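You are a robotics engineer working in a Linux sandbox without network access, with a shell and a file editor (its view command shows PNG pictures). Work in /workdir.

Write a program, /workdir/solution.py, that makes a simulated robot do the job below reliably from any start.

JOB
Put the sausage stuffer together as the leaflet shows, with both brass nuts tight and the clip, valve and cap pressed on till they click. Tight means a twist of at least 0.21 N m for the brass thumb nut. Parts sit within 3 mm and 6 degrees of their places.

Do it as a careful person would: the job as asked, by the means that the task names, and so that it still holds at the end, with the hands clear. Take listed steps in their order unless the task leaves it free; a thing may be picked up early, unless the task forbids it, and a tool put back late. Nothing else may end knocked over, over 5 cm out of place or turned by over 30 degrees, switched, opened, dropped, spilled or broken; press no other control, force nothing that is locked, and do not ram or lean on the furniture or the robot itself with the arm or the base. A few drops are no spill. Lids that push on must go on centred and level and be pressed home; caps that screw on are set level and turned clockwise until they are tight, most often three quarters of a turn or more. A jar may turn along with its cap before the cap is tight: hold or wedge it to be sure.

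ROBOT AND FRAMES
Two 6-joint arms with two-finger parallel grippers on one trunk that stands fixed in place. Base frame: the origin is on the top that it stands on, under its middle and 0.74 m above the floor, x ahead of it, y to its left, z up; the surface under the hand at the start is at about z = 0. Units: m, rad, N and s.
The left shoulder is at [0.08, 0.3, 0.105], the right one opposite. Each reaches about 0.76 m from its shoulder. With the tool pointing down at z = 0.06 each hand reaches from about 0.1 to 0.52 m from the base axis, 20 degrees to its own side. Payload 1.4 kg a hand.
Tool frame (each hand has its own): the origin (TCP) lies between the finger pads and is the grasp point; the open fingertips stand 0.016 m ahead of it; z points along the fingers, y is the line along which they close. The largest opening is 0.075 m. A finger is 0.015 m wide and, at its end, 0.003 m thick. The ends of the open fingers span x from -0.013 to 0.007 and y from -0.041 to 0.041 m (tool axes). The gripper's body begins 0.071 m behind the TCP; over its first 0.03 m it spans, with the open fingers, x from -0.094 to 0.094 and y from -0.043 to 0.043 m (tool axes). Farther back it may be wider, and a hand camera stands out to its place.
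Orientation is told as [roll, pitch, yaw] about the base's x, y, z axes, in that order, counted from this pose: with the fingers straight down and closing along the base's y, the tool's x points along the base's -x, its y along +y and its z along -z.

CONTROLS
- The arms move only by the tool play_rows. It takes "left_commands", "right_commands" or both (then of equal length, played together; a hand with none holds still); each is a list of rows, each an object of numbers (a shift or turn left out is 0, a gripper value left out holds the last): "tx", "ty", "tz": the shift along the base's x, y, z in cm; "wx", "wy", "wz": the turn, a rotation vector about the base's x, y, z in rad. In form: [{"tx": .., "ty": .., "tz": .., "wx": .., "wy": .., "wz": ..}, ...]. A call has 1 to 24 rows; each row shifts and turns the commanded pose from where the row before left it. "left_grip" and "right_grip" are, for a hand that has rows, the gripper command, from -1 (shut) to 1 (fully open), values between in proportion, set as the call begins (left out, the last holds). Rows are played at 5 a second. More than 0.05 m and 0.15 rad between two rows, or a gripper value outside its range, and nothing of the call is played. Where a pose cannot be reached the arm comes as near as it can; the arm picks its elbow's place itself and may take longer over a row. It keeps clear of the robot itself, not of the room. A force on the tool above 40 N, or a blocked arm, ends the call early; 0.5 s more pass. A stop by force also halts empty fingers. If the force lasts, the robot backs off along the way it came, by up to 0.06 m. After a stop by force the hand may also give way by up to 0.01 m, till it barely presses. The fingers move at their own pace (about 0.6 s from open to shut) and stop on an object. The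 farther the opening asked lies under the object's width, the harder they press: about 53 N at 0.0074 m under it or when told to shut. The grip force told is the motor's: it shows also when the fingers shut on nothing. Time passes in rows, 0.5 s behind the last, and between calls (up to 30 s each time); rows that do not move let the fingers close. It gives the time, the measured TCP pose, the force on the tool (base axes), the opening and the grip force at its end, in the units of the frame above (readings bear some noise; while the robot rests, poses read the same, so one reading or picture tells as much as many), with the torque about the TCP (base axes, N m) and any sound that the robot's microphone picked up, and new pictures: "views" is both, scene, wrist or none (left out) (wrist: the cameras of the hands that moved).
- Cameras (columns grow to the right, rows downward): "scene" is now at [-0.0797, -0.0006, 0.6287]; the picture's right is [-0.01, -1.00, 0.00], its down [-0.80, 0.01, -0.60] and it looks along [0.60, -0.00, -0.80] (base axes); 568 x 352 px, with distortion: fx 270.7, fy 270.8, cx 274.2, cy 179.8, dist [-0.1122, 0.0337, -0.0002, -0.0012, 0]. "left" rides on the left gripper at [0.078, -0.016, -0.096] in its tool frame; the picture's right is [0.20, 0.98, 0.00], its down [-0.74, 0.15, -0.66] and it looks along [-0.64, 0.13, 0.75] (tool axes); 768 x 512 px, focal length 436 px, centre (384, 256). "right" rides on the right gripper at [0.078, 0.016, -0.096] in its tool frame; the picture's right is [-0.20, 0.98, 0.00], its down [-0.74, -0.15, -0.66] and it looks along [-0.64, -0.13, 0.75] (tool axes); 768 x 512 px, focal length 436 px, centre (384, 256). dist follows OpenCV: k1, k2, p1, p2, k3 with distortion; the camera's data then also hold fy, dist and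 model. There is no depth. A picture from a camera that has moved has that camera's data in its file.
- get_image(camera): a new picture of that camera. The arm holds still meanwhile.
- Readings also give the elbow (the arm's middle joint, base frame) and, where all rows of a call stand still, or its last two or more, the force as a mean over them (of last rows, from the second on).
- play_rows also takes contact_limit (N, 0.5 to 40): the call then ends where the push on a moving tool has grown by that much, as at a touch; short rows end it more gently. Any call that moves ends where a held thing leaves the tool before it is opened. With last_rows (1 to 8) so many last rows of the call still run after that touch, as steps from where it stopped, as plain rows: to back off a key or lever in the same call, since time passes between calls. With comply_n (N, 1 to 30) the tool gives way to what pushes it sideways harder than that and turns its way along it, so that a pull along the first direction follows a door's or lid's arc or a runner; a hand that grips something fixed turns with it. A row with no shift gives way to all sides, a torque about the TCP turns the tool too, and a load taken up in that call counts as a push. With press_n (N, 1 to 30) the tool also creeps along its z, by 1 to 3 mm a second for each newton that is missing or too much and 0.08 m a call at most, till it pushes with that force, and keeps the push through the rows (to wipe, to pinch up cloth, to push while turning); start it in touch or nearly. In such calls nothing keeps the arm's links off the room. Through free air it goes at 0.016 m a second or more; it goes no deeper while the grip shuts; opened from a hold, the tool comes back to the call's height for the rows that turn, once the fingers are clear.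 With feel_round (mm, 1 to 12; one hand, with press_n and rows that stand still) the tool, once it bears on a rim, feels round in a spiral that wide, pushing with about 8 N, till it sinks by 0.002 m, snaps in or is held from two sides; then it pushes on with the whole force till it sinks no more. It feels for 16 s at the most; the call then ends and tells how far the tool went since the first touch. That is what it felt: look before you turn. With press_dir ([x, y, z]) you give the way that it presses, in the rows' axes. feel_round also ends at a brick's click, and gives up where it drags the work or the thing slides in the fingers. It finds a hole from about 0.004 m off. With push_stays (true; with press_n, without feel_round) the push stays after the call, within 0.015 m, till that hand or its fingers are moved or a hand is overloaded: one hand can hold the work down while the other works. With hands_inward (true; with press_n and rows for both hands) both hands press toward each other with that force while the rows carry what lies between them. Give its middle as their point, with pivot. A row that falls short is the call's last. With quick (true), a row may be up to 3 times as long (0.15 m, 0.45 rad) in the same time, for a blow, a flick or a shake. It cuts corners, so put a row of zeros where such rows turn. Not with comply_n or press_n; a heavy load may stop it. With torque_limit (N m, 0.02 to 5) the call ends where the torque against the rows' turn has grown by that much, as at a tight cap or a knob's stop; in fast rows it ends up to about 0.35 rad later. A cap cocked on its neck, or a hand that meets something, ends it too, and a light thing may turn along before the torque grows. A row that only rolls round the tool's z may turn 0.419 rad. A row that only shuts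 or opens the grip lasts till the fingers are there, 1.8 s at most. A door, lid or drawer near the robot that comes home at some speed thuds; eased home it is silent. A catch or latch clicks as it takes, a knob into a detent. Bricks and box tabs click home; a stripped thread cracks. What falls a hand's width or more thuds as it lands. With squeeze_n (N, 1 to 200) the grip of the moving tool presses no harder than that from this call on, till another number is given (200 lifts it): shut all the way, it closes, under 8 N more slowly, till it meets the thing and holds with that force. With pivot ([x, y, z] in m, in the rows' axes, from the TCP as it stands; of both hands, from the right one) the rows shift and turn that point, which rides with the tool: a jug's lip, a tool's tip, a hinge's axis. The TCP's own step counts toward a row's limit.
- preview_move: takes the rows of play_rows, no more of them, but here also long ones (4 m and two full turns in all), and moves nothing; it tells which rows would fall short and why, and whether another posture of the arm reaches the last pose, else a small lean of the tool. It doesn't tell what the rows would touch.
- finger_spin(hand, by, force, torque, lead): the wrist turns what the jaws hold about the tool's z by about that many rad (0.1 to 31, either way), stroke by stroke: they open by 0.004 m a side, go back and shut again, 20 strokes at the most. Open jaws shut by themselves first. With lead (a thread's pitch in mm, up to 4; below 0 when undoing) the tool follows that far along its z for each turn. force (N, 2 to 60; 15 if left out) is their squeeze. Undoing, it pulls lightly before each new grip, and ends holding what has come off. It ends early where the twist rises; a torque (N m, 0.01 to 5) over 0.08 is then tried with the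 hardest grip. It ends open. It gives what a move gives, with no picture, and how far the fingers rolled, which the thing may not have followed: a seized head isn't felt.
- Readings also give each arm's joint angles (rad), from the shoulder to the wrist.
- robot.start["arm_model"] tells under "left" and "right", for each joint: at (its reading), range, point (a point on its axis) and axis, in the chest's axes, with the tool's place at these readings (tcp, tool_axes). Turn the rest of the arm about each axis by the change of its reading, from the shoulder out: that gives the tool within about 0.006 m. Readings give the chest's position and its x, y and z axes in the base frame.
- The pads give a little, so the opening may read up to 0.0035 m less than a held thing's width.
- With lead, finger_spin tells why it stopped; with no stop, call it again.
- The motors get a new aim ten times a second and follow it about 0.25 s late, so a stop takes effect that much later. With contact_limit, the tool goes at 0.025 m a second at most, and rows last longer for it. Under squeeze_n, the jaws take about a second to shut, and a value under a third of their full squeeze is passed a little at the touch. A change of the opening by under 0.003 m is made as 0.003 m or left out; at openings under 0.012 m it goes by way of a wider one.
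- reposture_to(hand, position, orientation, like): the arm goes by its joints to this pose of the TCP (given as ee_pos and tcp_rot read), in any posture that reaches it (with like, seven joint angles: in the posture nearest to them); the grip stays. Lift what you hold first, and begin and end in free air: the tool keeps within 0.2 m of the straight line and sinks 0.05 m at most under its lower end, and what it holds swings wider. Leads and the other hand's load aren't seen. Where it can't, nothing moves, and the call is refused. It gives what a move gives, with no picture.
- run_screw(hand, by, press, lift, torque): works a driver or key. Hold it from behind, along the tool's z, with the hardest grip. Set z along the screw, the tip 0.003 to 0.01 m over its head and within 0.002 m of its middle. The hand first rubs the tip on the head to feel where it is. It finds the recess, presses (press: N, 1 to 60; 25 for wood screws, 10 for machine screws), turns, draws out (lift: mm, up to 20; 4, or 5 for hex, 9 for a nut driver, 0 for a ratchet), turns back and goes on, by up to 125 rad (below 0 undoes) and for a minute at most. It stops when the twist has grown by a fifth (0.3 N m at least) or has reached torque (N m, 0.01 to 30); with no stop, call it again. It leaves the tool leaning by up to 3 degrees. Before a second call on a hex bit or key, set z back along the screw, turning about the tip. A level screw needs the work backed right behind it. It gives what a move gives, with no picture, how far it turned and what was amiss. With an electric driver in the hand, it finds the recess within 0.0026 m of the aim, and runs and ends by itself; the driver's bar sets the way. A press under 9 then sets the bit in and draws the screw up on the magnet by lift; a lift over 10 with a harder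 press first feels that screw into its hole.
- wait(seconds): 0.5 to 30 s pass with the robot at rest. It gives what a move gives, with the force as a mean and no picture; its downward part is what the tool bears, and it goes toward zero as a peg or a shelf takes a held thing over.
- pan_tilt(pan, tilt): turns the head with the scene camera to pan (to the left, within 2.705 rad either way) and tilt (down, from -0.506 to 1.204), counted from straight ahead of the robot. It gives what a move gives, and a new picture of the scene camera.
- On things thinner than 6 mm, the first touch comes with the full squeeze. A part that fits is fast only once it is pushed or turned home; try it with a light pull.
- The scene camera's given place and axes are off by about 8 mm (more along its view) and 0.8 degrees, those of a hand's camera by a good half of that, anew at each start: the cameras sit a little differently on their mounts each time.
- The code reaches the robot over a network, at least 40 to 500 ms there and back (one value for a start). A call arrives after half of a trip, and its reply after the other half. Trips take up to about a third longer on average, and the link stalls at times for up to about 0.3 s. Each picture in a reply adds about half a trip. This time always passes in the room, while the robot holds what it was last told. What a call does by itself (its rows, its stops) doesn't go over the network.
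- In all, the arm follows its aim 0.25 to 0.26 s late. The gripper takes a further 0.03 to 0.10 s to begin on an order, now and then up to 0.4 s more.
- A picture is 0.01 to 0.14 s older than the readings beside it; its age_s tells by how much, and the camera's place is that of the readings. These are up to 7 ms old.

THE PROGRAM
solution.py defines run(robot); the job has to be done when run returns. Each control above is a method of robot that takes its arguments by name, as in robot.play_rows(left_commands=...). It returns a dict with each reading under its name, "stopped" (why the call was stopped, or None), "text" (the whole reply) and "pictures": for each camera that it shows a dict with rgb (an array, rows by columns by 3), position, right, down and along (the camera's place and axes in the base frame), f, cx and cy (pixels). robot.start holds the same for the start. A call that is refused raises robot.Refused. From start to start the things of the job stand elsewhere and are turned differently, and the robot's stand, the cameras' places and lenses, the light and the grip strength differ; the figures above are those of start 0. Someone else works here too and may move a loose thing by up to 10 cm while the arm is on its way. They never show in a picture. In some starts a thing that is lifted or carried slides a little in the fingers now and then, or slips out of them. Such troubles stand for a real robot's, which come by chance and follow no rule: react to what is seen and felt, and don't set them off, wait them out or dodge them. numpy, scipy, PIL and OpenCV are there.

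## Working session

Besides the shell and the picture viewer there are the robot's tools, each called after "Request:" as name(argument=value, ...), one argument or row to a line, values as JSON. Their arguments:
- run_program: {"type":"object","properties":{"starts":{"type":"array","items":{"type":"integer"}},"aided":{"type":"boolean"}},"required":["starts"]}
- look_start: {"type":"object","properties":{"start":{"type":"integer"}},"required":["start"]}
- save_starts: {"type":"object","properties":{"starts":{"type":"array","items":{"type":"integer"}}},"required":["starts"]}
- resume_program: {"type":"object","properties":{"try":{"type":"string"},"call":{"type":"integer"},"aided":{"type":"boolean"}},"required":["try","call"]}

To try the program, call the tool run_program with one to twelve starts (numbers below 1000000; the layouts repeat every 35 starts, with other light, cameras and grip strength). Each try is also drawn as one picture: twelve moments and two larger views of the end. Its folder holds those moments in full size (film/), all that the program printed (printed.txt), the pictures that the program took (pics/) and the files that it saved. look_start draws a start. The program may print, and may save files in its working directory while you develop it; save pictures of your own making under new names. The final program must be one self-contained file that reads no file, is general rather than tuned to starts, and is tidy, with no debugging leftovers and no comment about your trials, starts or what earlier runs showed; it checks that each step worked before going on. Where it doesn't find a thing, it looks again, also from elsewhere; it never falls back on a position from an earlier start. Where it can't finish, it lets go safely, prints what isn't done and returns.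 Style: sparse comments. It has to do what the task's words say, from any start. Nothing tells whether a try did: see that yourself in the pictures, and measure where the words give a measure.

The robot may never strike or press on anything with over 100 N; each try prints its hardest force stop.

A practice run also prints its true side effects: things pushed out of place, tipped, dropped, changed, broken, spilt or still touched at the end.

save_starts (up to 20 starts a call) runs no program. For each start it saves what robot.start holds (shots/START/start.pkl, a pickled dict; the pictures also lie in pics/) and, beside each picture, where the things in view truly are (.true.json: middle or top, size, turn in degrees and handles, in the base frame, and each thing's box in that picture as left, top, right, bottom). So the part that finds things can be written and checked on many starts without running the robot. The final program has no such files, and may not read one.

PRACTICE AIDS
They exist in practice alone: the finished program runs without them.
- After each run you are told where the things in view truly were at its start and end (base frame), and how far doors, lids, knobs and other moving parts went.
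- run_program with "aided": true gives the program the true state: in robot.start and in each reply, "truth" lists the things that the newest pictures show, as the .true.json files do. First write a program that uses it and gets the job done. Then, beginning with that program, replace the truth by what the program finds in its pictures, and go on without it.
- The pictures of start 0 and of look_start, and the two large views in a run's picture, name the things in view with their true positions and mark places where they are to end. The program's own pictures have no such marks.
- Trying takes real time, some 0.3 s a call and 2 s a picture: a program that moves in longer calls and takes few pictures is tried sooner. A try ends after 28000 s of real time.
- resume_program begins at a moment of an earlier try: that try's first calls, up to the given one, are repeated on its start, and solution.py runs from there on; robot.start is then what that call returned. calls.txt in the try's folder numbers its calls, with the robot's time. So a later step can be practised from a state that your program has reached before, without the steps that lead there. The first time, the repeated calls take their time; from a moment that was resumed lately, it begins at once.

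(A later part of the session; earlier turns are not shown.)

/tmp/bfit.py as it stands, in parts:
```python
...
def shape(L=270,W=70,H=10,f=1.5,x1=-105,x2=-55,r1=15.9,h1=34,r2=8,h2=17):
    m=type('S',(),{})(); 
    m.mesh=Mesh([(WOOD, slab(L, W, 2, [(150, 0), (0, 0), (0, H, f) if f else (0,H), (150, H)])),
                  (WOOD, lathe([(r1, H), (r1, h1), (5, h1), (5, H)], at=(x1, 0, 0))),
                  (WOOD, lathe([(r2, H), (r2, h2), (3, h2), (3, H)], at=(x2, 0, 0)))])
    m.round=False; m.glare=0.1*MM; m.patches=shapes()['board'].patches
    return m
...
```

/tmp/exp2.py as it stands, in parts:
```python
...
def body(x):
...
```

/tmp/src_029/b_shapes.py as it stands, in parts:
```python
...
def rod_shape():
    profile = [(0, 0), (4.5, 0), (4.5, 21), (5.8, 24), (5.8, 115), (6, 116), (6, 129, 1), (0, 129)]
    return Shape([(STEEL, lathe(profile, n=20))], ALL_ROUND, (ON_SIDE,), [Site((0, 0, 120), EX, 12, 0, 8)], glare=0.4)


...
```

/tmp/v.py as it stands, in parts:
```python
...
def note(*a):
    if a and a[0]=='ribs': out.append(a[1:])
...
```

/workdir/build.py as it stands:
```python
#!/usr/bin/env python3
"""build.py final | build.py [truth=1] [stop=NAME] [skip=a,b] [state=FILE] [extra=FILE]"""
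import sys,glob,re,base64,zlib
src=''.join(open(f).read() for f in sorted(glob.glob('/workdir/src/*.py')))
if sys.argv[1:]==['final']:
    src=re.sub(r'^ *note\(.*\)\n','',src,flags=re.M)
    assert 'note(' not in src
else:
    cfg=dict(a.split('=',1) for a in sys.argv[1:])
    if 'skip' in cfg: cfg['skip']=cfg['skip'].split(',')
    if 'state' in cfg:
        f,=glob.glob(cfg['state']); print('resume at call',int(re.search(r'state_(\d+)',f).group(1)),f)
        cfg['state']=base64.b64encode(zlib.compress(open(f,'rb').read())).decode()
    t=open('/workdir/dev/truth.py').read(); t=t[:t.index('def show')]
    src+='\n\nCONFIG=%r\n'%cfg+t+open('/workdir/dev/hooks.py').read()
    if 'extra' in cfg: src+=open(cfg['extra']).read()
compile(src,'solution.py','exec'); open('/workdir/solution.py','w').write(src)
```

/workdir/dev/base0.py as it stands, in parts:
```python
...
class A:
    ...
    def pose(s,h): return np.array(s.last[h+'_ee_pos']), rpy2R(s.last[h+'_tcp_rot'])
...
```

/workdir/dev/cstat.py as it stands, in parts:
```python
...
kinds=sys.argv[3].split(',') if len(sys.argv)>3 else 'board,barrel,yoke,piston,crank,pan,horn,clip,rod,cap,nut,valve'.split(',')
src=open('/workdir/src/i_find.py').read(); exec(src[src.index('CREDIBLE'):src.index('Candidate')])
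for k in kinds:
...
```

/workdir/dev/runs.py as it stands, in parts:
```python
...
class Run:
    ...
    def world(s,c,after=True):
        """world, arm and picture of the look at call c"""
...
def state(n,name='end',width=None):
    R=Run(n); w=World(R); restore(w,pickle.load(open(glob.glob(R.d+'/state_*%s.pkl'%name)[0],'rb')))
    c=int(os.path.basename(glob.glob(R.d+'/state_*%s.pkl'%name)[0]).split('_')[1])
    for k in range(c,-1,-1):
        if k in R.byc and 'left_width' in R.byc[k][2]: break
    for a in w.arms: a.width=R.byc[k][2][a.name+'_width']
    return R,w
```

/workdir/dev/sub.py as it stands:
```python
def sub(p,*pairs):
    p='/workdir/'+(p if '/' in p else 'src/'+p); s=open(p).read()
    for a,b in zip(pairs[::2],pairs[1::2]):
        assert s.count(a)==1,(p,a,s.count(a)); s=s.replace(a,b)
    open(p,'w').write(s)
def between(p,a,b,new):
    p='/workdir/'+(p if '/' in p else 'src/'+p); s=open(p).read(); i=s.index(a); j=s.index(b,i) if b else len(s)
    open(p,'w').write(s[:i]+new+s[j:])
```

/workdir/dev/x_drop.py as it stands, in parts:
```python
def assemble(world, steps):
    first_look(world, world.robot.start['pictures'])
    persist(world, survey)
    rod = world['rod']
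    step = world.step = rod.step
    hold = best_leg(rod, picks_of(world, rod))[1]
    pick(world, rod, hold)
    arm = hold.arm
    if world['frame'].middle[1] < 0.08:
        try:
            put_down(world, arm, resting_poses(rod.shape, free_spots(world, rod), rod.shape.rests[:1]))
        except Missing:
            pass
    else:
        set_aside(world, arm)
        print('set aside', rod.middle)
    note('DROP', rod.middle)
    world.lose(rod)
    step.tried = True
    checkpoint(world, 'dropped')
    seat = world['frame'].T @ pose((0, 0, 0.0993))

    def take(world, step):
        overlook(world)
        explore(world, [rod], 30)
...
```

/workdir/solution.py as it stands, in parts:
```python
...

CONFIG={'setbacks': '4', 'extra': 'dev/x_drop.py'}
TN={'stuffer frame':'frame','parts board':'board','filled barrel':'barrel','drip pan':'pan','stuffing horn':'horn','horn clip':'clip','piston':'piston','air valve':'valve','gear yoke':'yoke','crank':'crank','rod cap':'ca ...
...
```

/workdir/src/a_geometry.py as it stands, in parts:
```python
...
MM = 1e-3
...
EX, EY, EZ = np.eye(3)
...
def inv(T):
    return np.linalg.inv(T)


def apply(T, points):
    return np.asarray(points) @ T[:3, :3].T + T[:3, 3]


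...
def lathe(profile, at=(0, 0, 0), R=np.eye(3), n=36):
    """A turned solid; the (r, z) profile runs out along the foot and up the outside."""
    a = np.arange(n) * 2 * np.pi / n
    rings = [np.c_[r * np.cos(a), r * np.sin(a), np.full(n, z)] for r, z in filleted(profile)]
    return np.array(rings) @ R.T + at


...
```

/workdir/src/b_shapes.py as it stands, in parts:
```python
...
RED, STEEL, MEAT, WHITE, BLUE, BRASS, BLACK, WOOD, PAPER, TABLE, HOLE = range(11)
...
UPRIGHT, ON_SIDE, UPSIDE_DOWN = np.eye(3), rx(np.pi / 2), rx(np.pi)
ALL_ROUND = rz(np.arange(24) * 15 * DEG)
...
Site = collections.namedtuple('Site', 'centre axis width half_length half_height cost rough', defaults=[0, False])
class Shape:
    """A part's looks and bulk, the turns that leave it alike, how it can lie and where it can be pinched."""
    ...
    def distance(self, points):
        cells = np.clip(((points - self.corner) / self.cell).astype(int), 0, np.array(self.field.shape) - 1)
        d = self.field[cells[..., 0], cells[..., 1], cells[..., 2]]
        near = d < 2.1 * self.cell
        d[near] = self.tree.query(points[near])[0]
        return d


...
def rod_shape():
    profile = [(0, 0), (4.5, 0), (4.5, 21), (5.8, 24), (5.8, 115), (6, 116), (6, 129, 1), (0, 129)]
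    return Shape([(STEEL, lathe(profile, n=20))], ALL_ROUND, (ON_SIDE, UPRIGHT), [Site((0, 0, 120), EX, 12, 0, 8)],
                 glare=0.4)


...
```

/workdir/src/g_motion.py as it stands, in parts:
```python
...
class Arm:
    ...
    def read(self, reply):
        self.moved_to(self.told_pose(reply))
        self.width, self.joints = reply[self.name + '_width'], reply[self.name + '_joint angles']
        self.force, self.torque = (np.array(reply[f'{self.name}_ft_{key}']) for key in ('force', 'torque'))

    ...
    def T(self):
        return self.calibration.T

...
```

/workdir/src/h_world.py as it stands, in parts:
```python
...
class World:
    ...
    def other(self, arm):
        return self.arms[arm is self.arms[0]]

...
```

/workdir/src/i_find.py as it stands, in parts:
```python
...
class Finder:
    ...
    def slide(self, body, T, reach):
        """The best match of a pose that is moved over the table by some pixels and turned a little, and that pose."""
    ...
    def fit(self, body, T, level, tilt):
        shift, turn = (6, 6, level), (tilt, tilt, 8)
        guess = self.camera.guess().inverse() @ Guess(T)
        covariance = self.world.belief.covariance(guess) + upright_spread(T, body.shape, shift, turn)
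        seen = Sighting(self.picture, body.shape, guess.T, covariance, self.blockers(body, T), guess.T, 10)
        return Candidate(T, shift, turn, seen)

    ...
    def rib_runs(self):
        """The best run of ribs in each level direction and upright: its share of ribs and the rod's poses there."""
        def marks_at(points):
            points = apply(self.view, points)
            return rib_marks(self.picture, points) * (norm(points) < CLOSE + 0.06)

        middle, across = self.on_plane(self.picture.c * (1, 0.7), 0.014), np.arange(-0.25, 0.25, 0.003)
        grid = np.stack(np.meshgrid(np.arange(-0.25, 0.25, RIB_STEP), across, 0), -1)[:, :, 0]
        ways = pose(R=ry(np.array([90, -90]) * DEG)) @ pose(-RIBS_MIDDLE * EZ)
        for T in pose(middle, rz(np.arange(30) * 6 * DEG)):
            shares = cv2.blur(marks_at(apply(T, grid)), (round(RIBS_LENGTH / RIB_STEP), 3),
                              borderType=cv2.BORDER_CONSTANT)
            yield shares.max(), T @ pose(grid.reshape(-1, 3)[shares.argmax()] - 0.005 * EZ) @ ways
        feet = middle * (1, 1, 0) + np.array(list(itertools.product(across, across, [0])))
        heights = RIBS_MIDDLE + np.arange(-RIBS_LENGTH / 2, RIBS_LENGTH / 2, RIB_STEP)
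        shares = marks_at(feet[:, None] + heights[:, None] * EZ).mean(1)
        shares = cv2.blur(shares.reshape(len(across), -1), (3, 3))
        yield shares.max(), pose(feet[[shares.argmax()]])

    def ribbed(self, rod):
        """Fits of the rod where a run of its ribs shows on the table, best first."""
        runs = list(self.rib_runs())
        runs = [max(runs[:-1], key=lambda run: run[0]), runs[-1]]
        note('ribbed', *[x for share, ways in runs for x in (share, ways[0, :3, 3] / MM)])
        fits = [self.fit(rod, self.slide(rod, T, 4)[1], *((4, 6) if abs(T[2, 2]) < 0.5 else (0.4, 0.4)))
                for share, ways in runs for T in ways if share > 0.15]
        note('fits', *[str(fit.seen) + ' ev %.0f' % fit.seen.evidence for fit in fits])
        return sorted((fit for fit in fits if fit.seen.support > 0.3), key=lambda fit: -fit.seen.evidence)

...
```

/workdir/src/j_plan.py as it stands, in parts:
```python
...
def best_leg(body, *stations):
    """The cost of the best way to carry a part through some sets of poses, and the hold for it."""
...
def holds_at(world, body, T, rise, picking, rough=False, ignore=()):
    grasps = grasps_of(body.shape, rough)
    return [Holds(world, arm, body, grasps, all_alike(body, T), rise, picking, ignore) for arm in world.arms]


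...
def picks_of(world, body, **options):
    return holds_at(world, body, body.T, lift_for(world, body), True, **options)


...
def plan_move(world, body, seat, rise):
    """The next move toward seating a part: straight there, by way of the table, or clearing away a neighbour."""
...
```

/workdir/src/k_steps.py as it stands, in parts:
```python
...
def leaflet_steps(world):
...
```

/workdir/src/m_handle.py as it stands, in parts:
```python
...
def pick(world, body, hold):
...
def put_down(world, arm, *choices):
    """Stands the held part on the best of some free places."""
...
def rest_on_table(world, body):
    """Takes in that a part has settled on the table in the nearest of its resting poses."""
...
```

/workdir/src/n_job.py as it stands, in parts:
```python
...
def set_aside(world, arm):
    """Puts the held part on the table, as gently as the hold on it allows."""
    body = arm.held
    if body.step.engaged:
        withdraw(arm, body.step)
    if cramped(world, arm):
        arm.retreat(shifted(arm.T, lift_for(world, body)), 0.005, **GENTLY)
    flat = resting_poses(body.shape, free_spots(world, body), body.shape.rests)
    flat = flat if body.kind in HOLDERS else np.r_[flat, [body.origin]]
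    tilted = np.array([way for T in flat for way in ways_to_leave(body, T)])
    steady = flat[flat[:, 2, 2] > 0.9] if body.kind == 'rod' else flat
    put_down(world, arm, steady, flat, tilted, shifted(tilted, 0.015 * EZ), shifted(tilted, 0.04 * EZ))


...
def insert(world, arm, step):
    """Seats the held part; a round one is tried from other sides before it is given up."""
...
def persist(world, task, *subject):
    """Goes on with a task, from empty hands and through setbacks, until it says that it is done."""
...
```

Request:
run_program(
  starts=[12,13,14,17],
)

```text
start 12: the program ran to its end; ended at 283 s after 131 calls; force stops 0; side effects: none; picture: runs/042_start12/film.png
truly, at the start (base frame, m): stuffer frame middle [0.345, 0.057, 0.086], turned -89.0 degrees; drip pan middle [0.388, 0.44, 0.007], turned -89.0 degrees; filled barrel middle [0.425, 0.221, 0.048], turned -92.0 degrees; stuffing horn middle [0.271, 0.289, 0.012], turned -89.0 degrees; piston middle [0.481, 0.39, 0.018], turned -8.0 degrees; gear yoke middle [0.286, -0.17, 0.023], turned -19.0 degrees; toothed rod middle [0.444, -0.099, 0.075], turned -83.0 degrees; crank middle [0.207, -0.305, 0.01], turned 164.0 degrees; horn clip middle [0.315, 0.374, 0.009], turned 25.0 degrees; air valve middle [0.377, -0.269, 0.007], turned -173.0 degrees; brass thumb nut middle [0.322, -0.311, 0.009], turned 77.0 degrees; brass thumb nut middle [0.451, -0.192, 0.019], turned -19.0 degrees; rod cap middle [0.491, -0.253, 0.021], turned 58.0 degrees; parts board middle [0.457, -0.203, 0.017], turned -83.0 degrees; drying arm middle [0.398, -0.497, 0.019], turned -90.0 degrees; drying arm middle [0.438, -0.497, 0.019], turned -90.0 degrees
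truly, at the end (base frame, m): stuffer frame middle [0.345, 0.057, 0.086], turned -89.0 degrees; drip pan middle [0.388, 0.44, 0.007], turned -89.0 degrees; filled barrel middle [0.425, 0.221, 0.048], turned -92.0 degrees; stuffing horn middle [0.271, 0.289, 0.012], turned -89.0 degrees; piston middle [0.481, 0.39, 0.018], turned -8.0 degrees; gear yoke middle [0.286, -0.17, 0.023], turned -19.0 degrees; toothed rod middle [0.14, 0.016, 0.006], turned -17.0 degrees; crank middle [0.207, -0.305, 0.01], turned 164.0 degrees; horn clip middle [0.315, 0.374, 0.009], turned 25.0 degrees; air valve middle [0.377, -0.269, 0.007], turned -173.0 degrees; brass thumb nut middle [0.322, -0.311, 0.009], turned 77.0 degrees; brass thumb nut middle [0.451, -0.192, 0.019], turned -19.0 degrees; rod cap middle [0.491, -0.253, 0.021], turned 58.0 degrees; drying arm middle [0.278, -0.497, 0.019], turned -90.0 degrees; drying arm middle [0.318, -0.497, 0.019], turned -90.0 degrees; drying arm middle [0.358, -0.497, 0.019], turned -90.0 degrees
survey 231s 14 views
Not done, as the rod cannot be put there as it is held: drip pan, barrel, horn, clip, piston, valve, yoke, first nut, second nut, rod, cap, crank
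calls 131 robot 283s real 313s cpu 89s MB 292

start 13: the program ran to its end; ended at 282 s after 123 calls; force stops 0; side effects: none; picture: runs/042_start13/film.png
truly, at the start (base frame, m): stuffer frame middle [0.357, 0.164, 0.086], turned -95.0 degrees; drip pan middle [0.407, 0.453, 0.007], turned 114.0 degrees; filled barrel middle [0.587, 0.46, 0.048], turned 31.0 degrees; stuffing horn middle [0.242, 0.327, 0.012], turned -92.0 degrees; piston middle [0.159, 0.23, 0.018], turned 103.0 degrees; gear yoke middle [0.274, -0.094, 0.023], turned -81.0 degrees; toothed rod middle [0.446, -0.045, 0.075], turned -92.0 degrees; crank middle [0.613, -0.182, 0.01], turned 64.0 degrees; horn clip middle [0.299, 0.393, 0.009], turned -14.0 degrees; air valve middle [0.356, -0.113, 0.007], turned 82.0 degrees; brass thumb nut middle [0.376, -0.025, 0.009], turned -23.0 degrees; brass thumb nut middle [0.474, -0.248, 0.019], turned -91.0 degrees; rod cap middle [0.336, -0.227, 0.011], turned -140.0 degrees; drying arm middle [0.398, -0.397, 0.019], turned -90.0 degrees; drying arm middle [0.438, -0.397, 0.019], turned -90.0 degrees; drying arm middle [0.358, -0.397, 0.019], turned -90.0 degrees
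truly, at the end (base frame, m): stuffer frame middle [0.357, 0.164, 0.086], turned -95.0 degrees; drip pan middle [0.407, 0.453, 0.007], turned 114.0 degrees; filled barrel middle [0.587, 0.46, 0.048], turned 31.0 degrees; stuffing horn middle [0.242, 0.327, 0.012], turned -92.0 degrees; piston middle [0.159, 0.23, 0.018], turned 103.0 degrees; gear yoke middle [0.274, -0.094, 0.023], turned -81.0 degrees; toothed rod middle [0.446, -0.045, 0.075], turned -92.0 degrees; crank middle [0.613, -0.182, 0.01], turned 64.0 degrees; horn clip middle [0.299, 0.393, 0.009], turned -14.0 degrees; air valve middle [0.356, -0.113, 0.007], turned 82.0 degrees; brass thumb nut middle [0.376, -0.025, 0.009], turned -23.0 degrees; brass thumb nut middle [0.474, -0.248, 0.019], turned -91.0 degrees; rod cap middle [0.336, -0.227, 0.011], turned -140.0 degrees; drying arm middle [0.278, -0.397, 0.019], turned -90.0 degrees; drying arm middle [0.318, -0.397, 0.019], turned -90.0 degrees; drying arm middle [0.358, -0.397, 0.019], turned -90.0 degrees
survey 258s 15 views
Not done, as the rod lies otherwise than planned for: drip pan, barrel, horn, clip, piston, valve, yoke, first nut, second nut, rod, cap, crank
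calls 123 robot 282s real 295s cpu 90s MB 536

start 14: the program ran to its end; ended at 351 s after 175 calls; force stops 0; side effects: none; picture: runs/042_start14/film.png
truly, at the start (base frame, m): stuffer frame middle [0.364, -0.063, 0.086], turned 92.0 degrees; drip pan middle [0.176, -0.096, 0.007], turned 58.0 degrees; filled barrel middle [0.294, 0.126, 0.048], turned 86.0 degrees; stuffing horn middle [0.242, 0.236, 0.012], turned -54.0 degrees; piston middle [0.45, 0.211, 0.018], turned -73.0 degrees; gear yoke middle [0.215, -0.255, 0.023], turned 10.0 degrees; toothed rod middle [0.438, -0.22, 0.075], turned -90.0 degrees; horn clip middle [0.361, 0.292, 0.009], turned 51.0 degrees; air valve middle [0.241, -0.343, 0.007], turned -156.0 degrees; brass thumb nut middle [0.343, -0.348, 0.009], turned -92.0 degrees; brass thumb nut middle [0.526, -0.319, 0.009], turned 150.0 degrees; rod cap middle [0.402, 0.08, 0.011], turned -151.0 degrees; parts board middle [0.438, -0.325, 0.017], turned -90.0 degrees; broccoli rabe bundle middle [0.393, 0.455, 0.026], turned 50.0 degrees; broccoli rabe bundle middle [0.323, 0.455, 0.026], turned -20.0 degrees; serving board middle [0.323, 0.525, 0.006], turned -90.0 degrees
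truly, at the end (base frame, m): stuffer frame middle [0.364, -0.063, 0.086], turned 92.0 degrees; drip pan middle [0.176, -0.096, 0.007], turned 58.0 degrees; filled barrel middle [0.294, 0.126, 0.048], turned 86.0 degrees; stuffing horn middle [0.242, 0.236, 0.012], turned -54.0 degrees; piston middle [0.45, 0.211, 0.018], turned -73.0 degrees; gear yoke middle [0.215, -0.255, 0.023], turned 10.0 degrees; toothed rod middle [0.188, 0.15, 0.006], turned -33.0 degrees; crank middle [0.233, -0.446, 0.01], turned 160.0 degrees; horn clip middle [0.361, 0.292, 0.009], turned 51.0 degrees; air valve middle [0.241, -0.343, 0.007], turned -156.0 degrees; brass thumb nut middle [0.343, -0.348, 0.009], turned -92.0 degrees; brass thumb nut middle [0.526, -0.319, 0.009], turned 150.0 degrees; rod cap middle [0.402, 0.08, 0.011], turned -151.0 degrees; broccoli rabe bundle middle [0.253, 0.455, 0.026], turned -90.0 degrees; broccoli rabe bundle middle [0.323, 0.455, 0.026], turned -20.0 degrees; broccoli rabe bundle middle [0.393, 0.455, 0.026], turned 50.0 degrees
survey 289s 20 views
Not done, as the rod cannot be put there as it is held: drip pan, barrel, horn, clip, piston, valve, yoke, first nut, second nut, rod, cap, crank
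calls 175 robot 351s real 364s cpu 91s MB 298

start 17: the program ran to its end; ended at 467 s after 235 calls; force stops 0; side effects: none; picture: runs/042_start17/film.png
truly, at the start (base frame, m): stuffer frame middle [0.392, 0.025, 0.086], turned -91.0 degrees; filled barrel middle [0.29, 0.216, 0.048], turned 41.0 degrees; stuffing horn middle [0.275, 0.345, 0.012], turned -86.0 degrees; piston middle [0.438, 0.285, 0.018], turned -61.0 degrees; gear yoke middle [0.181, -0.12, 0.023], turned 108.0 degrees; toothed rod middle [0.438, -0.12, 0.075], turned -90.0 degrees; crank middle [0.231, -0.289, 0.01], turned -142.0 degrees; horn clip middle [0.166, 0.269, 0.009], turned -178.0 degrees; air valve middle [0.51, -0.278, 0.007], turned -67.0 degrees; brass thumb nut middle [0.498, -0.18, 0.009], turned -1.0 degrees; brass thumb nut middle [0.336, -0.244, 0.009], turned 135.0 degrees; rod cap middle [0.346, -0.149, 0.011], turned 31.0 degrees; parts board middle [0.438, -0.225, 0.017], turned -90.0 degrees; drying arm middle [0.398, -0.497, 0.019], turned -90.0 degrees; drying arm middle [0.438, -0.497, 0.019], turned -90.0 degrees; drying arm middle [0.358, -0.497, 0.019], turned -90.0 degrees
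truly, at the end (base frame, m): stuffer frame middle [0.392, 0.025, 0.086], turned -91.0 degrees; drip pan middle [0.168, 0.403, 0.007], turned 129.0 degrees; filled barrel middle [0.29, 0.216, 0.048], turned 41.0 degrees; stuffing horn middle [0.275, 0.345, 0.012], turned -86.0 degrees; piston middle [0.438, 0.285, 0.018], turned -61.0 degrees; gear yoke middle [0.181, -0.12, 0.023], turned 108.0 degrees; toothed rod middle [0.196, 0.171, 0.006], turned -15.0 degrees; crank middle [0.231, -0.289, 0.01], turned -142.0 degrees; horn clip middle [0.166, 0.269, 0.009], turned -178.0 degrees; air valve middle [0.51, -0.278, 0.007], turned -67.0 degrees; brass thumb nut middle [0.498, -0.18, 0.009], turned -1.0 degrees; brass thumb nut middle [0.336, -0.244, 0.009], turned 135.0 degrees; rod cap middle [0.346, -0.149, 0.011], turned 31.0 degrees; drying arm middle [0.278, -0.497, 0.019], turned -90.0 degrees; drying arm middle [0.318, -0.497, 0.019], turned -90.0 degrees; drying arm middle [0.358, -0.497, 0.019], turned -90.0 degrees
survey 406s 24 views
Not done, as the rod cannot be put there as it is held: drip pan, barrel, horn, clip, piston, valve, yoke, first nut, second nut, rod, cap, crank
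calls 235 robot 467s real 431s cpu 91s MB 543
```

```bash
cd /workdir && for s in 12 14 17; do tail -9 runs/042_start$s/log.txt | grep -v "cand " | cut -c1-160; echo; done; tail -8 runs/042_start13/log.txt | cut -c1-160; sed -n 1,75p src/j_plan.py
```

```text
#115 252s ribs -4 0 -2.00 85.97 79.01
#115 252s       saw rod sup 0.72 col 0.40 len 407 sur 1.3  [-0.5 -2.0 -0.2 | -0.9 0.2 0.0]
#121 262s ribs -4 0 -9.00 73.72 61.34
#121 262s       MISSED frame sup 0.55 col 0.82 len 2452 sur 30.7  
#121 262s       saw rod sup 0.60 col 0.41 len 415 sur 8.2  [-2.2 -6.0 -1.2 | -2.5 0.8 -0.0]
#123 266s put down [ 0.33  0.04 -0.11]
#126 271s       MISSED rod sup 0.12 col 0.11 len 376 sur 1.7  
#126 271s TROUBLE the rod is not where it was
#126 271s LOST rod

#166 329s ribs 16 0 -11.00 65.74 -90.51
#166 329s RIBS [9.1 -33.9 -10.9 | -15.5 -4.1 0.1]
#166 329s       MISSED barrel sup 0.34 col 0.41 len 1248 sur 5.7  
#166 329s       saw rod sup 0.58 col 0.50 len 412 sur 2.0  [1.1 -8.4 -2.4 | -3.3 -0.4 -1.4]
#166 329s       MISSED cap sup 0.39 col 0.53 len 135 sur 0.1  
#167 335s put down [-3.55 -1.14 -1.63]
#170 339s       MISSED rod sup 0.23 col 0.57 len 409 sur 0.5  
#170 339s TROUBLE the rod is not where it was
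#170 339s LOST rod

#219 435s ribs -4 0 -1.00 93.76 87.12
#219 435s       saw rod sup 0.67 col 0.39 len 420 sur 0.3  [-0.1 -0.6 -0.1 | -0.2 0.1 0.0]
#224 444s ribs -4 0 0.00 94.30 87.55
#224 444s       saw rod sup 0.49 col 0.50 len 422 sur 7.6  [0.6 2.7 0.0 | 1.3 -0.2 0.0]
#226 450s    reply: stopped in row 6 (right hand): the force on the tool changed by as much as was asked
#227 451s put down [ 0.17 -0.77 -0.26]
#230 455s       MISSED rod sup 0.14 col 0.30 len 414 sur 13.4  
#230 455s TROUBLE the rod is not where it was
#230 455s LOST rod

#96 232s inspect piston left
#97 232s       saw piston sup 0.79 col 0.93 len 1328 sur 8.1  [0.5 1.4 -0.0 | 0.1 0.1 -0.1]
#102 247s inspect barrel left
#103 247s       saw barrel sup 0.71 col 0.58 len 957 sur 10.5  [-0.1 -0.4 0.0 | 0.1 0.0 -0.0]
#108 258s inspect barrel left
#109 258s       saw barrel sup 0.48 col 0.21 len 1876 sur 1.6  [0.1 0.0 0.0 | 0.0 -0.0 0.3]
#119 274s       saw rod sup 0.55 col 0.35 len 349 sur 7.7 LOOSE [3.7 15.0 0.2 | -0.0 0.0 -0.0]
#119 274s pick rod [-13.1 4.4 7.4 | -0.0 0.1 0.0] opening 32.00


# ---------------------------------------------------------------- planning paths, views and grasps

CRUISING_GAP, LEAST_GAP = 0.014, 0.0012
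APPROACH, NEAR = 0.075, 0.028
NARROW, RELEASE = 0.007, 0.003
STOPOVER, DEAD_END = 2.5, 25
PAD_CORNERS = np.array([(-9, -14), (7, 15.5)])
HAND_CORNERS = np.array([(-0.008, 0.016, 1), (0.007, 0.016, 1), (-0.066, -0.059, 1), (-0.098, -0.067, 1),
                         (0.092, -0.086, 1)])

Hold = collections.namedtuple('Hold', 'arm tool site turn')
Move = collections.namedtuple('Move', 'body hold stopover')
Grip = collections.namedtuple('Grip', 'poses widths costs')


def backed(T, distance):
    return T @ pose(-distance * EZ)


def detours(arm, ends, count, rng):
    """Joint angles scattered about the straight way between two postures, mostly above it."""
    between = ends[0] + np.clip(rng.uniform(-0.4, 1.4, (count, 1)), 0, 1) * (ends[1] - ends[0])
    scale = rng.uniform(0.05, 1, (count, 1))
    moved = shifted(forward(arm.side, between), scale * rng.normal((0, 0, 0.1), (0.11, 0.11, 0.06), (count, 3)))
    bent = between + scale * (rng.normal(0, 0.2, (count, 6)) / JOINT_WEIGHT ** 0.6 + (0, -0.3, -0.15, 0, 0, 0))
    return np.r_[inverse(arm.side, moved), bent]


def plan_path(world, arm, goal):
    """Tool poses along straight joint moves that keep clear of everything; a lazy roadmap finds the corners."""
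    load, ends = arm.load, np.array([arm.angles, inverse(arm.side, goal)])
    within_limits(ends[1])

    def margins(tools):
        return np.c_[world.clearance(arm, tools, arm.width, load), world.altitude(tools, arm.width, load)]

    def between(a, b, step):
        return forward(arm.side, np.linspace(a, b, int(abs((b - a) * JOINT_WEIGHT).max() / step) + 2)[1:])

    def free(tools):
        leeway = end_margins - 1.5 * MM + 0.2 * norm(tools[:, None, :3, 3] - end_poses[:, :3, 3])[..., None]
        good = (margins(tools) >= np.minimum(leeway.min(1), (CRUISING_GAP, world.floor))).all(1)
        if arm.held and arm.held.kind == 'barrel':
            good &= (tools @ arm.held.local)[:, 2, 2] > np.cos(28 * DEG)
        return good

    end_poses, rng = forward(arm.side, ends), np.random.default_rng(0)
    end_margins, nodes, checked = margins(end_poses), ends, {}
    exits = [exit for d in (0.025, 0.05, 0.09, 0.14) for exit in (shifted(end_poses, d * EZ), backed(end_poses, d))]
    for count in (0, 20, 60, 150, 300):
        extra = detours(arm, ends, count, rng) if count else inverse(arm.side, np.concatenate(exits))
        extra = extra[arm.calibration.room(extra) > 0.04]
        for batch in np.array_split(extra, len(extra) // 50 + 1):
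            nodes = np.r_[nodes, batch[free(forward(arm.side, batch))]] if len(batch) else nodes
        lengths = norm((nodes[:, None] - nodes) * JOINT_WEIGHT) + 0.05
        for (i, j), passable in checked.items():
            lengths[i, j] = lengths[j, i] = lengths[i, j] * passable
        for _ in range(40 + count):
            before = csgraph.dijkstra(lengths ** (1.5 if count > 20 else 1), indices=1, return_predecessors=True)[1]
            route = [0]
            while before[route[-1]] >= 0:
                route.append(before[route[-1]])
            if len(route) == 1:
                break
            for i, j in zip(route, route[1:]):
                if (i, j) not in checked:
                    checked[i, j] = free(between(nodes[i], nodes[j], 0.02)).all()
                if not checked[i, j]:
                    lengths[i, j] = lengths[j, i] = 0
                    break
            else:
                legs = [between(nodes[i], nodes[j], 0.035 if arm.held else 0.05) for i, j in zip(route, route[1:])]
                return [T for leg in legs for T in (*leg, leg[-1])][:-1]
```

```bash
cd /workdir && python3 - <<'E'
import sys; sys.path.insert(0,'dev')
from sub import *
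sub('src/b_shapes.py',"""    return Shape([(STEEL, lathe(profile, n=20))], ALL_ROUND, (ON_SIDE, UPRIGHT), [Site((0, 0, 120), EX, 12, 0, 8)],
                 glare=0.4)""","""    return Shape([(STEEL, lathe(profile, n=20))], ALL_ROUND, (ON_SIDE,), [Site((0, 0, 120), EX, 12, 0, 8)], glare=0.4)""")
sub('src/n_job.py',"""    steady = flat[flat[:, 2, 2] > 0.9] if body.kind == 'rod' else flat
    put_down(world, arm, steady, flat,""","""    put_down(world, arm, flat,""")
s=open('dev/x_drop.py').read()
a=s.index("    hold = best_leg"); b=s.index("    note('DROP'")
s=s[:a]+'''
    def lay(world, step):
        if not rod.known:
            return True
        hold = best_leg(rod, picks_of(world, rod))[1]
        pick(world, rod, hold)
        set_aside(world, hold.arm)
        return True
    persist(world, lay, step)
'''+s[b:]
open('dev/x_drop.py','w').write(s)
E
./build.py setbacks=6 extra=dev/x_drop.py; rm -rf runs/042*/pics
```

```text
(no output)
```

Request:
run_program(
  starts=[12,13,14,17],
)

```text
start 12: the program ran to its end; ended at 379 s after 189 calls; force stops 0; side effects: none; picture: runs/043_start12/film.png
truly, at the start (base frame, m): stuffer frame middle [0.345, 0.057, 0.086], turned -89.0 degrees; drip pan middle [0.388, 0.44, 0.007], turned -89.0 degrees; filled barrel middle [0.425, 0.221, 0.048], turned -92.0 degrees; stuffing horn middle [0.271, 0.289, 0.012], turned -89.0 degrees; piston middle [0.481, 0.39, 0.018], turned -8.0 degrees; gear yoke middle [0.286, -0.17, 0.023], turned -19.0 degrees; toothed rod middle [0.444, -0.099, 0.075], turned -83.0 degrees; crank middle [0.207, -0.305, 0.01], turned 164.0 degrees; horn clip middle [0.315, 0.374, 0.009], turned 25.0 degrees; air valve middle [0.377, -0.269, 0.007],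 turned -173.0 degrees; brass thumb nut middle [0.322, -0.311, 0.009], turned 77.0 degrees; brass thumb nut middle [0.451, -0.192, 0.019], turned -19.0 degrees; rod cap middle [0.491, -0.253, 0.021], turned 58.0 degrees; parts board middle [0.457, -0.203, 0.017], turned -83.0 degrees; drying arm middle [0.398, -0.497, 0.019], turned -90.0 degrees; drying arm middle [0.438, -0.497, 0.019], turned -90.0 degrees
truly, at the end (base frame, m): stuffer frame middle [0.345, 0.057, 0.086], turned -89.0 degrees; drip pan middle [0.375, 0.374, 0.007], turned -88.0 degrees; filled barrel middle [0.425, 0.221, 0.048], turned -92.0 degrees; stuffing horn middle [0.271, 0.289, 0.012], turned -89.0 degrees; piston middle [0.481, 0.39, 0.018], turned -8.0 degrees; gear yoke middle [0.286, -0.17, 0.023], turned -19.0 degrees; toothed rod middle [0.159, 0.074, 0.006], turned -120.0 degrees; crank middle [0.207, -0.305, 0.01], turned 164.0 degrees; horn clip middle [0.315, 0.374, 0.009], turned 25.0 degrees; air valve middle [0.377, -0.269, 0.007], turned -173.0 degrees; brass thumb nut middle [0.322, -0.311, 0.009], turned 77.0 degrees; brass thumb nut middle [0.451, -0.192, 0.019], turned -19.0 degrees; rod cap middle [0.491, -0.253, 0.021], turned 58.0 degrees; drying arm middle [0.278, -0.497, 0.019], turned -90.0 degrees; drying arm middle [0.318, -0.497, 0.019], turned -90.0 degrees; drying arm middle [0.358, -0.497, 0.019], turned -90.0 degrees
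survey 244s 15 views
rod [0.16 0.07 0.  ] at 326.3
rod [0.16 0.07 0.  ] at 335.1
rod [0.16 0.07 0.  ] at 343.8
rod [0.16 0.07 0.  ] at 352.7
rod [0.16 0.07 0.  ] at 361.3
rod [0.16 0.07 0.  ] at 370.1
Not done, as no way: drip pan, barrel, horn, clip, piston, valve, yoke, first nut, second nut, rod, cap, crank
calls 189 robot 378s real 447s cpu 112s MB 557

start 13: the program ran to its end; ended at 559 s after 285 calls; force stops 0; side effects: none; picture: runs/043_start13/film.png
truly, at the start (base frame, m): stuffer frame middle [0.357, 0.164, 0.086], turned -95.0 degrees; drip pan middle [0.407, 0.453, 0.007], turned 114.0 degrees; filled barrel middle [0.587, 0.46, 0.048], turned 31.0 degrees; stuffing horn middle [0.242, 0.327, 0.012], turned -92.0 degrees; piston middle [0.159, 0.23, 0.018], turned 103.0 degrees; gear yoke middle [0.274, -0.094, 0.023], turned -81.0 degrees; toothed rod middle [0.446, -0.045, 0.075], turned -92.0 degrees; crank middle [0.613, -0.182, 0.01], turned 64.0 degrees; horn clip middle [0.299, 0.393, 0.009], turned -14.0 degrees; air valve middle [0.356, -0.113, 0.007], turned 82.0 degrees; brass thumb nut middle [0.376, -0.025, 0.009], turned -23.0 degrees; brass thumb nut middle [0.474, -0.248, 0.019], turned -91.0 degrees; rod cap middle [0.336, -0.227, 0.011], turned -140.0 degrees; drying arm middle [0.398, -0.397, 0.019], turned -90.0 degrees; drying arm middle [0.438, -0.397, 0.019], turned -90.0 degrees; drying arm middle [0.358, -0.397, 0.019], turned -90.0 degrees
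truly, at the end (base frame, m): stuffer frame middle [0.357, 0.164, 0.086], turned -95.0 degrees; drip pan middle [0.407, 0.453, 0.007], turned 114.0 degrees; filled barrel middle [0.587, 0.46, 0.048], turned 31.0 degrees; stuffing horn middle [0.242, 0.327, 0.012], turned -92.0 degrees; piston middle [0.159, 0.23, 0.018], turned 103.0 degrees; gear yoke middle [0.274, -0.094, 0.023], turned -81.0 degrees; toothed rod middle [0.174, -0.048, 0.006], turned -150.0 degrees; crank middle [0.613, -0.182, 0.01], turned 64.0 degrees; horn clip middle [0.299, 0.393, 0.009], turned -14.0 degrees; air valve middle [0.356, -0.113, 0.007], turned 82.0 degrees; brass thumb nut middle [0.376, -0.025, 0.009], turned -23.0 degrees; brass thumb nut middle [0.474, -0.248, 0.019], turned -92.0 degrees; rod cap middle [0.336, -0.227, 0.011], turned -140.0 degrees; drying arm middle [0.278, -0.397, 0.019], turned -90.0 degrees; drying arm middle [0.318, -0.397, 0.019], turned -90.0 degrees; drying arm middle [0.358, -0.397, 0.019], turned -90.0 degrees
survey 414s 25 views
rod [ 0.17 -0.05  0.  ] at 507.4
rod [ 0.17 -0.05  0.  ] at 515.3
rod [ 0.17 -0.05  0.  ] at 523.2
rod [ 0.17 -0.05  0.  ] at 531.4
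rod [ 0.17 -0.05  0.  ] at 539.7
rod [ 0.17 -0.05  0.  ] at 547.8
Not done, as no way: drip pan, barrel, horn, clip, piston, valve, yoke, first nut, second nut, rod, cap, crank
calls 285 robot 559s real 608s cpu 126s MB 552

start 14: the program ran to its end; ended at 474 s after 230 calls; force stops 0; side effects: none; picture: runs/043_start14/film.png
truly, at the start (base frame, m): stuffer frame middle [0.364, -0.063, 0.086], turned 92.0 degrees; drip pan middle [0.176, -0.096, 0.007], turned 58.0 degrees; filled barrel middle [0.294, 0.126, 0.048], turned 86.0 degrees; stuffing horn middle [0.242, 0.236, 0.012], turned -54.0 degrees; piston middle [0.45, 0.211, 0.018], turned -73.0 degrees; gear yoke middle [0.215, -0.255, 0.023], turned 10.0 degrees; toothed rod middle [0.438, -0.22, 0.075], turned -90.0 degrees; horn clip middle [0.361, 0.292, 0.009], turned 51.0 degrees; air valve middle [0.241, -0.343, 0.007], turned -156.0 degrees; brass thumb nut middle [0.343, -0.348, 0.009], turned -92.0 degrees; brass thumb nut middle [0.526, -0.319, 0.009], turned 150.0 degrees; rod cap middle [0.402, 0.08, 0.011], turned -151.0 degrees; parts board middle [0.438, -0.325, 0.017], turned -90.0 degrees; broccoli rabe bundle middle [0.393, 0.455, 0.026], turned 50.0 degrees; broccoli rabe bundle middle [0.323, 0.455, 0.026], turned -20.0 degrees; serving board middle [0.323, 0.525, 0.006], turned -90.0 degrees
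truly, at the end (base frame, m): stuffer frame middle [0.364, -0.063, 0.086], turned 92.0 degrees; drip pan middle [0.176, -0.096, 0.007], turned 58.0 degrees; filled barrel middle [0.294, 0.126, 0.048], turned 86.0 degrees; stuffing horn middle [0.242, 0.236, 0.012], turned -54.0 degrees; piston middle [0.45, 0.211, 0.018], turned -73.0 degrees; gear yoke middle [0.215, -0.255, 0.023], turned 10.0 degrees; toothed rod middle [0.245, 0.088, 0.006], turned 8.0 degrees; crank middle [0.233, -0.446, 0.01], turned 160.0 degrees; horn clip middle [0.361, 0.292, 0.009], turned 51.0 degrees; air valve middle [0.241, -0.343, 0.007], turned -156.0 degrees; brass thumb nut middle [0.343, -0.348, 0.009], turned -92.0 degrees; brass thumb nut middle [0.526, -0.319, 0.009], turned 150.0 degrees; rod cap middle [0.402, 0.08, 0.011], turned -151.0 degrees; broccoli rabe bundle middle [0.323, 0.455, 0.026], turned -20.0 degrees; broccoli rabe bundle middle [0.253, 0.455, 0.026], turned -90.0 degrees; broccoli rabe bundle middle [0.393, 0.455, 0.026], turned 50.0 degrees
survey 322s 21 views
rod [0.25 0.08 0.01] at 404.8
rod [0.25 0.08 0.01] at 422.2
rod [0.25 0.08 0.01] at 434.4
rod [0.25 0.08 0.01] at 443.4
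rod [0.25 0.08 0.01] at 452.1
rod [0.25 0.08 0.01] at 460.9
Not done, as no way: drip pan, barrel, horn, clip, piston, valve, yoke, first nut, second nut, rod, cap, crank
calls 230 robot 474s real 541s cpu 121s MB 566

start 17: the program ran to its end; ended at 363 s after 185 calls; force stops 0; side effects: st rack is still touched; picture: runs/043_start17/film.png
truly, at the start (base frame, m): stuffer frame middle [0.392, 0.025, 0.086], turned -91.0 degrees; filled barrel middle [0.29, 0.216, 0.048], turned 41.0 degrees; stuffing horn middle [0.275, 0.345, 0.012], turned -86.0 degrees; piston middle [0.438, 0.285, 0.018], turned -61.0 degrees; gear yoke middle [0.181, -0.12, 0.023], turned 108.0 degrees; toothed rod middle [0.438, -0.12, 0.075], turned -90.0 degrees; crank middle [0.231, -0.289, 0.01], turned -142.0 degrees; horn clip middle [0.166, 0.269, 0.009], turned -178.0 degrees; air valve middle [0.51, -0.278, 0.007], turned -67.0 degrees; brass thumb nut middle [0.498, -0.18, 0.009], turned -1.0 degrees; brass thumb nut middle [0.336, -0.244, 0.009], turned 135.0 degrees; rod cap middle [0.346, -0.149, 0.011], turned 31.0 degrees; parts board middle [0.438, -0.225, 0.017], turned -90.0 degrees; drying arm middle [0.398, -0.497, 0.019], turned -90.0 degrees; drying arm middle [0.438, -0.497, 0.019], turned -90.0 degrees; drying arm middle [0.358, -0.497, 0.019], turned -90.0 degrees
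truly, at the end (base frame, m): stuffer frame middle [0.392, 0.025, 0.086], turned -91.0 degrees; drip pan middle [0.168, 0.403, 0.007], turned 129.0 degrees; filled barrel middle [0.29, 0.216, 0.048], turned 41.0 degrees; stuffing horn middle [0.275, 0.345, 0.012], turned -86.0 degrees; piston middle [0.438, 0.285, 0.018], turned -61.0 degrees; gear yoke middle [0.181, -0.12, 0.023], turned 108.0 degrees; toothed rod middle [0.436, 0.026, 0.271], turned -47.0 degrees; crank middle [0.231, -0.289, 0.01], turned -142.0 degrees; horn clip middle [0.166, 0.269, 0.009], turned -178.0 degrees; air valve middle [0.51, -0.278, 0.007], turned -67.0 degrees; brass thumb nut middle [0.498, -0.18, 0.009], turned -1.0 degrees; brass thumb nut middle [0.336, -0.244, 0.009], turned 135.0 degrees; rod cap middle [0.346, -0.149, 0.011], turned 31.0 degrees; leaflet middle [0.643, 0.064, 0.133], turned -89.0 degrees; parts board middle [0.438, -0.225, 0.017], turned -90.0 degrees; broccoli rabe bundle middle [0.323, 0.555, 0.026], turned -20.0 degrees
survey 227s 15 views
rod [0.18 0.08 0.01] at 316.0
held [0.44 0.02 0.27] [-0.01  0.    1.  ]
calls 185 robot 363s real 386s cpu 83s MB 550
```

```bash
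cd /workdir && cat > /tmp/v.py <<'E'
exec(open('/workdir/dev/runs.py').read())
for n in ('43.12','43.13','43.14'):
    R,w=state(n,'end'); leaflet_steps(w); rod=w['rod']
    print(n, 'ends', apply(rod.T,[(0,0,0),(0,0,.129)])/MM, 'rivals',len(rod.rivals))
    seat=w['frame'].T@pose((0,0,0.0993)); rise=rod.step.rise
    for mode in ('as is','levelled'):
        if mode=='levelled': rest_on_table(w,rod); print(apply(rod.T,[(0,0,0),(0,0,.129)])/MM)
        t=time.time()
        picks,seats=picks_of(w,rod),holds_at(w,rod,seat,rise,False)
        print(mode,'pick',best_leg(rod,picks)[0],'seat',best_leg(rod,seats)[0],'both',best_leg(rod,picks,seats)[0], [np.isfinite(p.least).sum() for p in picks], 'plan', (lambda m:m and m.stopover is not None)(plan_move(w,rod,seat,rise)), time.time()-t)
E
python3 /tmp/v.py; sed -n 76,130p src/j_plan.py; sed -n 136,151p src/b_shapes.py
```

```text
43.12 ends [[108.18 102.3    2.32]
 [220.05  38.08   3.79]] rivals 0
as is pick inf seat 1.197978515625 both inf [np.int64(0), np.int64(0)] plan None 0.33281755447387695
[[108.16 102.34   5.79]
 [220.02  38.08   5.82]]
levelled pick 5.641993161848072 seat 1.197978515625 both 6.386212555553708 [np.int64(7), np.int64(16)] plan False 0.4202866554260254
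43.13 ends [[ 136.49    7.67    4.25]
 [ 201.4  -103.82    3.69]] rivals 0
as is pick inf seat 0.7885400390625001 both inf [np.int64(0), np.int64(0)] plan None 0.2135004997253418
[[ 136.45    7.63    5.86]
 [ 201.37 -103.84    5.85]]
levelled pick 5.608790036848072 seat 0.7885400390625001 both inf [np.int64(5), np.int64(11)] plan True 4.93239951133728
43.14 ends [[239.06 145.82   6.01]
 [257.61  18.16   6.35]] rivals 0
as is pick inf seat 1.197734375 both inf [np.int64(0), np.int64(0)] plan None 0.4459500312805176
[[239.06 145.81   6.01]
 [257.62  18.15   6.02]]
levelled pick inf seat 1.197734375 both inf [np.int64(0), np.int64(0)] plan None 0.4409337043762207
    raise Trouble('there is no free path')


def reach_cost(arm, tools, lenience=0):
    """A cost for being near a joint's limit at any of the poses along the last but two axis."""
    room = arm.calibration.room(inverse(arm.side, tools)).min(-1)
    return np.where(room > 0.045 - 0.035 * lenience, np.maximum(1 - room / 0.25, 0) ** 2 * 2.5, np.inf)


def gap_cost(gap, lenience=0):
    return np.where(gap > LEAST_GAP - 2 * MM * lenience, np.maximum(1 - gap / (6 * MM), 0) ** 2 * 4, np.inf)


def clutter_cost(world, tools, opening):
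    return np.clip(-np.minimum(*(world.altitude(backed(tools, d), opening) for d in (0, 0.03))) / 0.003, 0, 8)


def mishap_cost(world, tools):
    """A cost for tool poses like those at which something went wrong before."""
    cost = np.zeros(len(tools))
    for T in world.mishaps:
        apart = norm(tools[:, :3, 3] - T[:3, 3]) / 0.03, norm((tools[:, :3, :3] - T[:3, :3]).reshape(-1, 9)) / 0.6
        cost += 2 * np.exp(-apart[0] ** 2 - apart[1] ** 2)
    return cost


def plan_view(world, arm, marks, distance, unlike=(), subject=None, others=None, berth=0.04):
    """A tool pose whose camera shows the marks, from a direction unlike the given ones."""
    middle = marks.mean(0)
    heading = np.arctan2(*(middle - shoulder(arm.side))[1::-1])
    grid = np.array(list(itertools.product(
        np.arange(-100, 101, 25), np.arange(-20, 81, 16), (-35, 0, 35), (-0.35, 0, 0.35), (1, 1.25, 1.5))))
    R = rz(heading) @ rx(grid[:, 2] * DEG) @ ry(-grid[:, 1] * DEG) @ rz(grid[:, 0] * DEG) @ TOOL_DOWN
    rays = unit(np.c_[grid[:, 3], np.full(len(grid), -0.27), np.ones(len(grid))]) @ arm.camera.local[:3, :3].T
    sights = np.einsum('nij,nj->ni', R, rays)
    tools = pose(middle - sights * distance * grid[:, 4:] - R @ arm.camera.local[:3, 3], R)
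    cost = reach_cost(arm, tools[:, None]) + 0.3 * norm((inverse(arm.side, tools) - arm.angles) * JOINT_WEIGHT)
    cost += 1.5 * (grid[:, 4] - 1) + abs(grid[:, 3]) + 2 * (sights[:, 2] + 0.72) ** 2
    for direction in unlike:
        cost += 2.5 * (sights @ unit(direction)) ** 2
    order = np.argsort(cost)[:np.isfinite(cost).sum()]
    best, best_cost = None, np.inf
    for batch in np.split(order, range(60, len(order), 60)):
        if not len(batch) or cost[batch[0]] > best_cost:
            break
        batch = batch[world.altitude(tools[batch], arm.width) > world.floor + 0.01]
        for k in batch[world.clearance(arm, tools[batch], arm.width, others=others, berth=berth) > 0.018]:
            if cost[k] < best_cost:
                camera = tools[k] @ arm.camera.local
                blockers = world.blockers(camera, subject)
                blockers[world.arms.index(arm)] = hand_mesh(arm.gap_mm), inv(arm.camera.local)
                p = apply(inv(camera), marks)
                lost = hidden(p, blockers, 4 * MM) | (abs(p[:, :2]) > p[:, 2:] * (0.82, 0.54)).any(1)
                if lost.mean() < 0.8 and cost[k] + 5 * lost.mean() < best_cost:
                    best, best_cost = tools[k], cost[k] + 5 * lost.mean()
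    nut = [(3.9, 0), (11, 0), (11, 5.1), (13.6, 5.1), (13.6, 15.6), (11.8, 18), (3.9, 18), (3.9, 0)]
    cap = [(6, 0), (11, 0), (11, 21.1, 6.9), (0, 21.1)]
    sheet = slab(420, 297, 1, [(250, -2), (0, -2), (0, 0), (250, 0)], at=rx(63 * DEG) @ (0, 148.5, 0), R=rx(63 * DEG))
    return dict(
        frame=frame_shape(), barrel=barrel_shape(), horn=horn_shape(), clip=clip_shape(), piston=piston_shape(),
        yoke=yoke_shape(), crank=crank_shape(), rod=rod_shape(), board=board_shape(),
        leaflet=Shape([(PAPER, sheet)], glare=3),
        pan=Shape([(STEEL, slab(72, 50, 4.7, pan))], HALF_TURN, lean=60, glare=0.8,
                  sites=[Site((0, 0, 8), EY, 50, 12, 6), Site((34.8, 0, 8), EX, 2.4, 8, 6, 1),
                         Site((0, 23.8, 8), EY, 2.4, 12, 6, 1), Site((-34.8, 0, 8), EX, 2.4, 8, 6, 1),
                         Site((0, -23.8, 8), EY, 2.4, 12, 6, 1)]),
        valve=Shape([(BLUE, lathe(valve, n=24))], ALL_ROUND, lying[1:], [Site((0, 0, 7.5), EX, 14, 0, 7)],
                    rough=SLANTS),
        nut=Shape([(BRASS, lathe(nut))], ALL_ROUND, lying, [Site((0, 0, 10.4), EX, 27.4, 0, 5.3)], glare=0.25,
                  rough=SLANTS[[0, -1]]),
        cap=Shape([(BLACK, lathe(cap))], ALL_ROUND, lying, [Site((0, 0, 8.5), EX, 22, 0, 8.5)], rough=SLANTS))
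```

```bash
cd /workdir && python3 - <<'E'
import sys; sys.path.insert(0,'dev')
from sub import *
sub('src/b_shapes.py',"""    return Shape([(STEEL, lathe(profile, n=20))], ALL_ROUND, (ON_SIDE,), [Site((0, 0, 120), EX, 12, 0, 8)], glare=0.4)""",
"""    return Shape([(STEEL, lathe(profile, n=20))], ALL_ROUND, (ON_SIDE,), [Site((0, 0, 120), EX, 12, 0, 8)], glare=0.4,
                 rough=[EX])""")
sub('src/i_find.py',"(1, 0.7), 0.014)","(1, 0.7), 0.011)")
between('src/i_find.py',"        fits = [self.fit(rod, self.slide","        note('fits'",
"""        fits = []
        for T in (self.slide(rod, T, 4)[1] for share, ways in runs for T in ways if share > 0.15):
            gaps = [other.shape.distance(apply(inv(other.T) @ T, rod.shape.cloud)).min() for other in self.world.known]
            fits.append(self.fit(rod, T, *((4, 6) if min(gaps) < 3 * MM else (0.4, 0.4))))
""")
E
sed -n '/def ribbed/,/def credible/p' src/i_find.py; grep -n "ON_SIDE =\|ON_SIDE,.*=" src/*.py
cat > /tmp/v.py <<'E'
exec(open('/workdir/dev/runs.py').read())
for n in ('43.12','43.13','43.14'):
    R,w=state(n,'end'); leaflet_steps(w); rod=w['rod']
    seat=w['frame'].T@pose((0,0,0.0993)); rise=rod.step.rise
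    rest_on_table(w,rod); t=time.time()
    m=plan_move(w,rod,seat,rise)
    print(n, m and (m.body.kind,m.stopover is not None,m.hold.site), time.time()-t)
E
python3 /tmp/v.py
```

```text
    def ribbed(self, rod):
        """Fits of the rod where a run of its ribs shows on the table, best first."""
        runs = list(self.rib_runs())
        runs = [max(runs[:-1], key=lambda run: run[0]), runs[-1]]
        note('ribbed', *[x for share, ways in runs for x in (share, ways[0, :3, 3] / MM)])
        fits = []
        for T in (self.slide(rod, T, 4)[1] for share, ways in runs for T in ways if share > 0.15):
            gaps = [other.shape.distance(apply(inv(other.T) @ T, rod.shape.cloud)).min() for other in self.world.known]
            fits.append(self.fit(rod, T, *((4, 6) if min(gaps) < 3 * MM else (0.4, 0.4))))
        note('fits', *[str(fit.seen) + ' ev %.0f' % fit.seen.evidence for fit in fits])
        return sorted((fit for fit in fits if fit.seen.support > 0.3), key=lambda fit: -fit.seen.evidence)

    def credible(self, body, seen, leniency):
src/b_shapes.py:7:UPRIGHT, ON_SIDE, UPSIDE_DOWN = np.eye(3), rx(np.pi / 2), rx(np.pi)
src/b_shapes.py:122:    return Shape([(STEEL, lathe(profile, n=20))], ALL_ROUND, (ON_SIDE,), [Site((0, 0, 120), EX, 12, 0, 8)], glare=0.4,
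43.12 ('rod', False, Site(centre=(0, 0, 120), axis=array([1., 0., 0.]), width=12, half_length=0, half_height=8, cost=0, rough=False)) 0.5177524089813232
43.13 ('rod', True, Site(centre=(0, 0, 120), axis=array([1., 0., 0.]), width=12, half_length=0, half_height=8, cost=0, rough=False)) 8.198060512542725
43.14 None 0.3379521369934082
```

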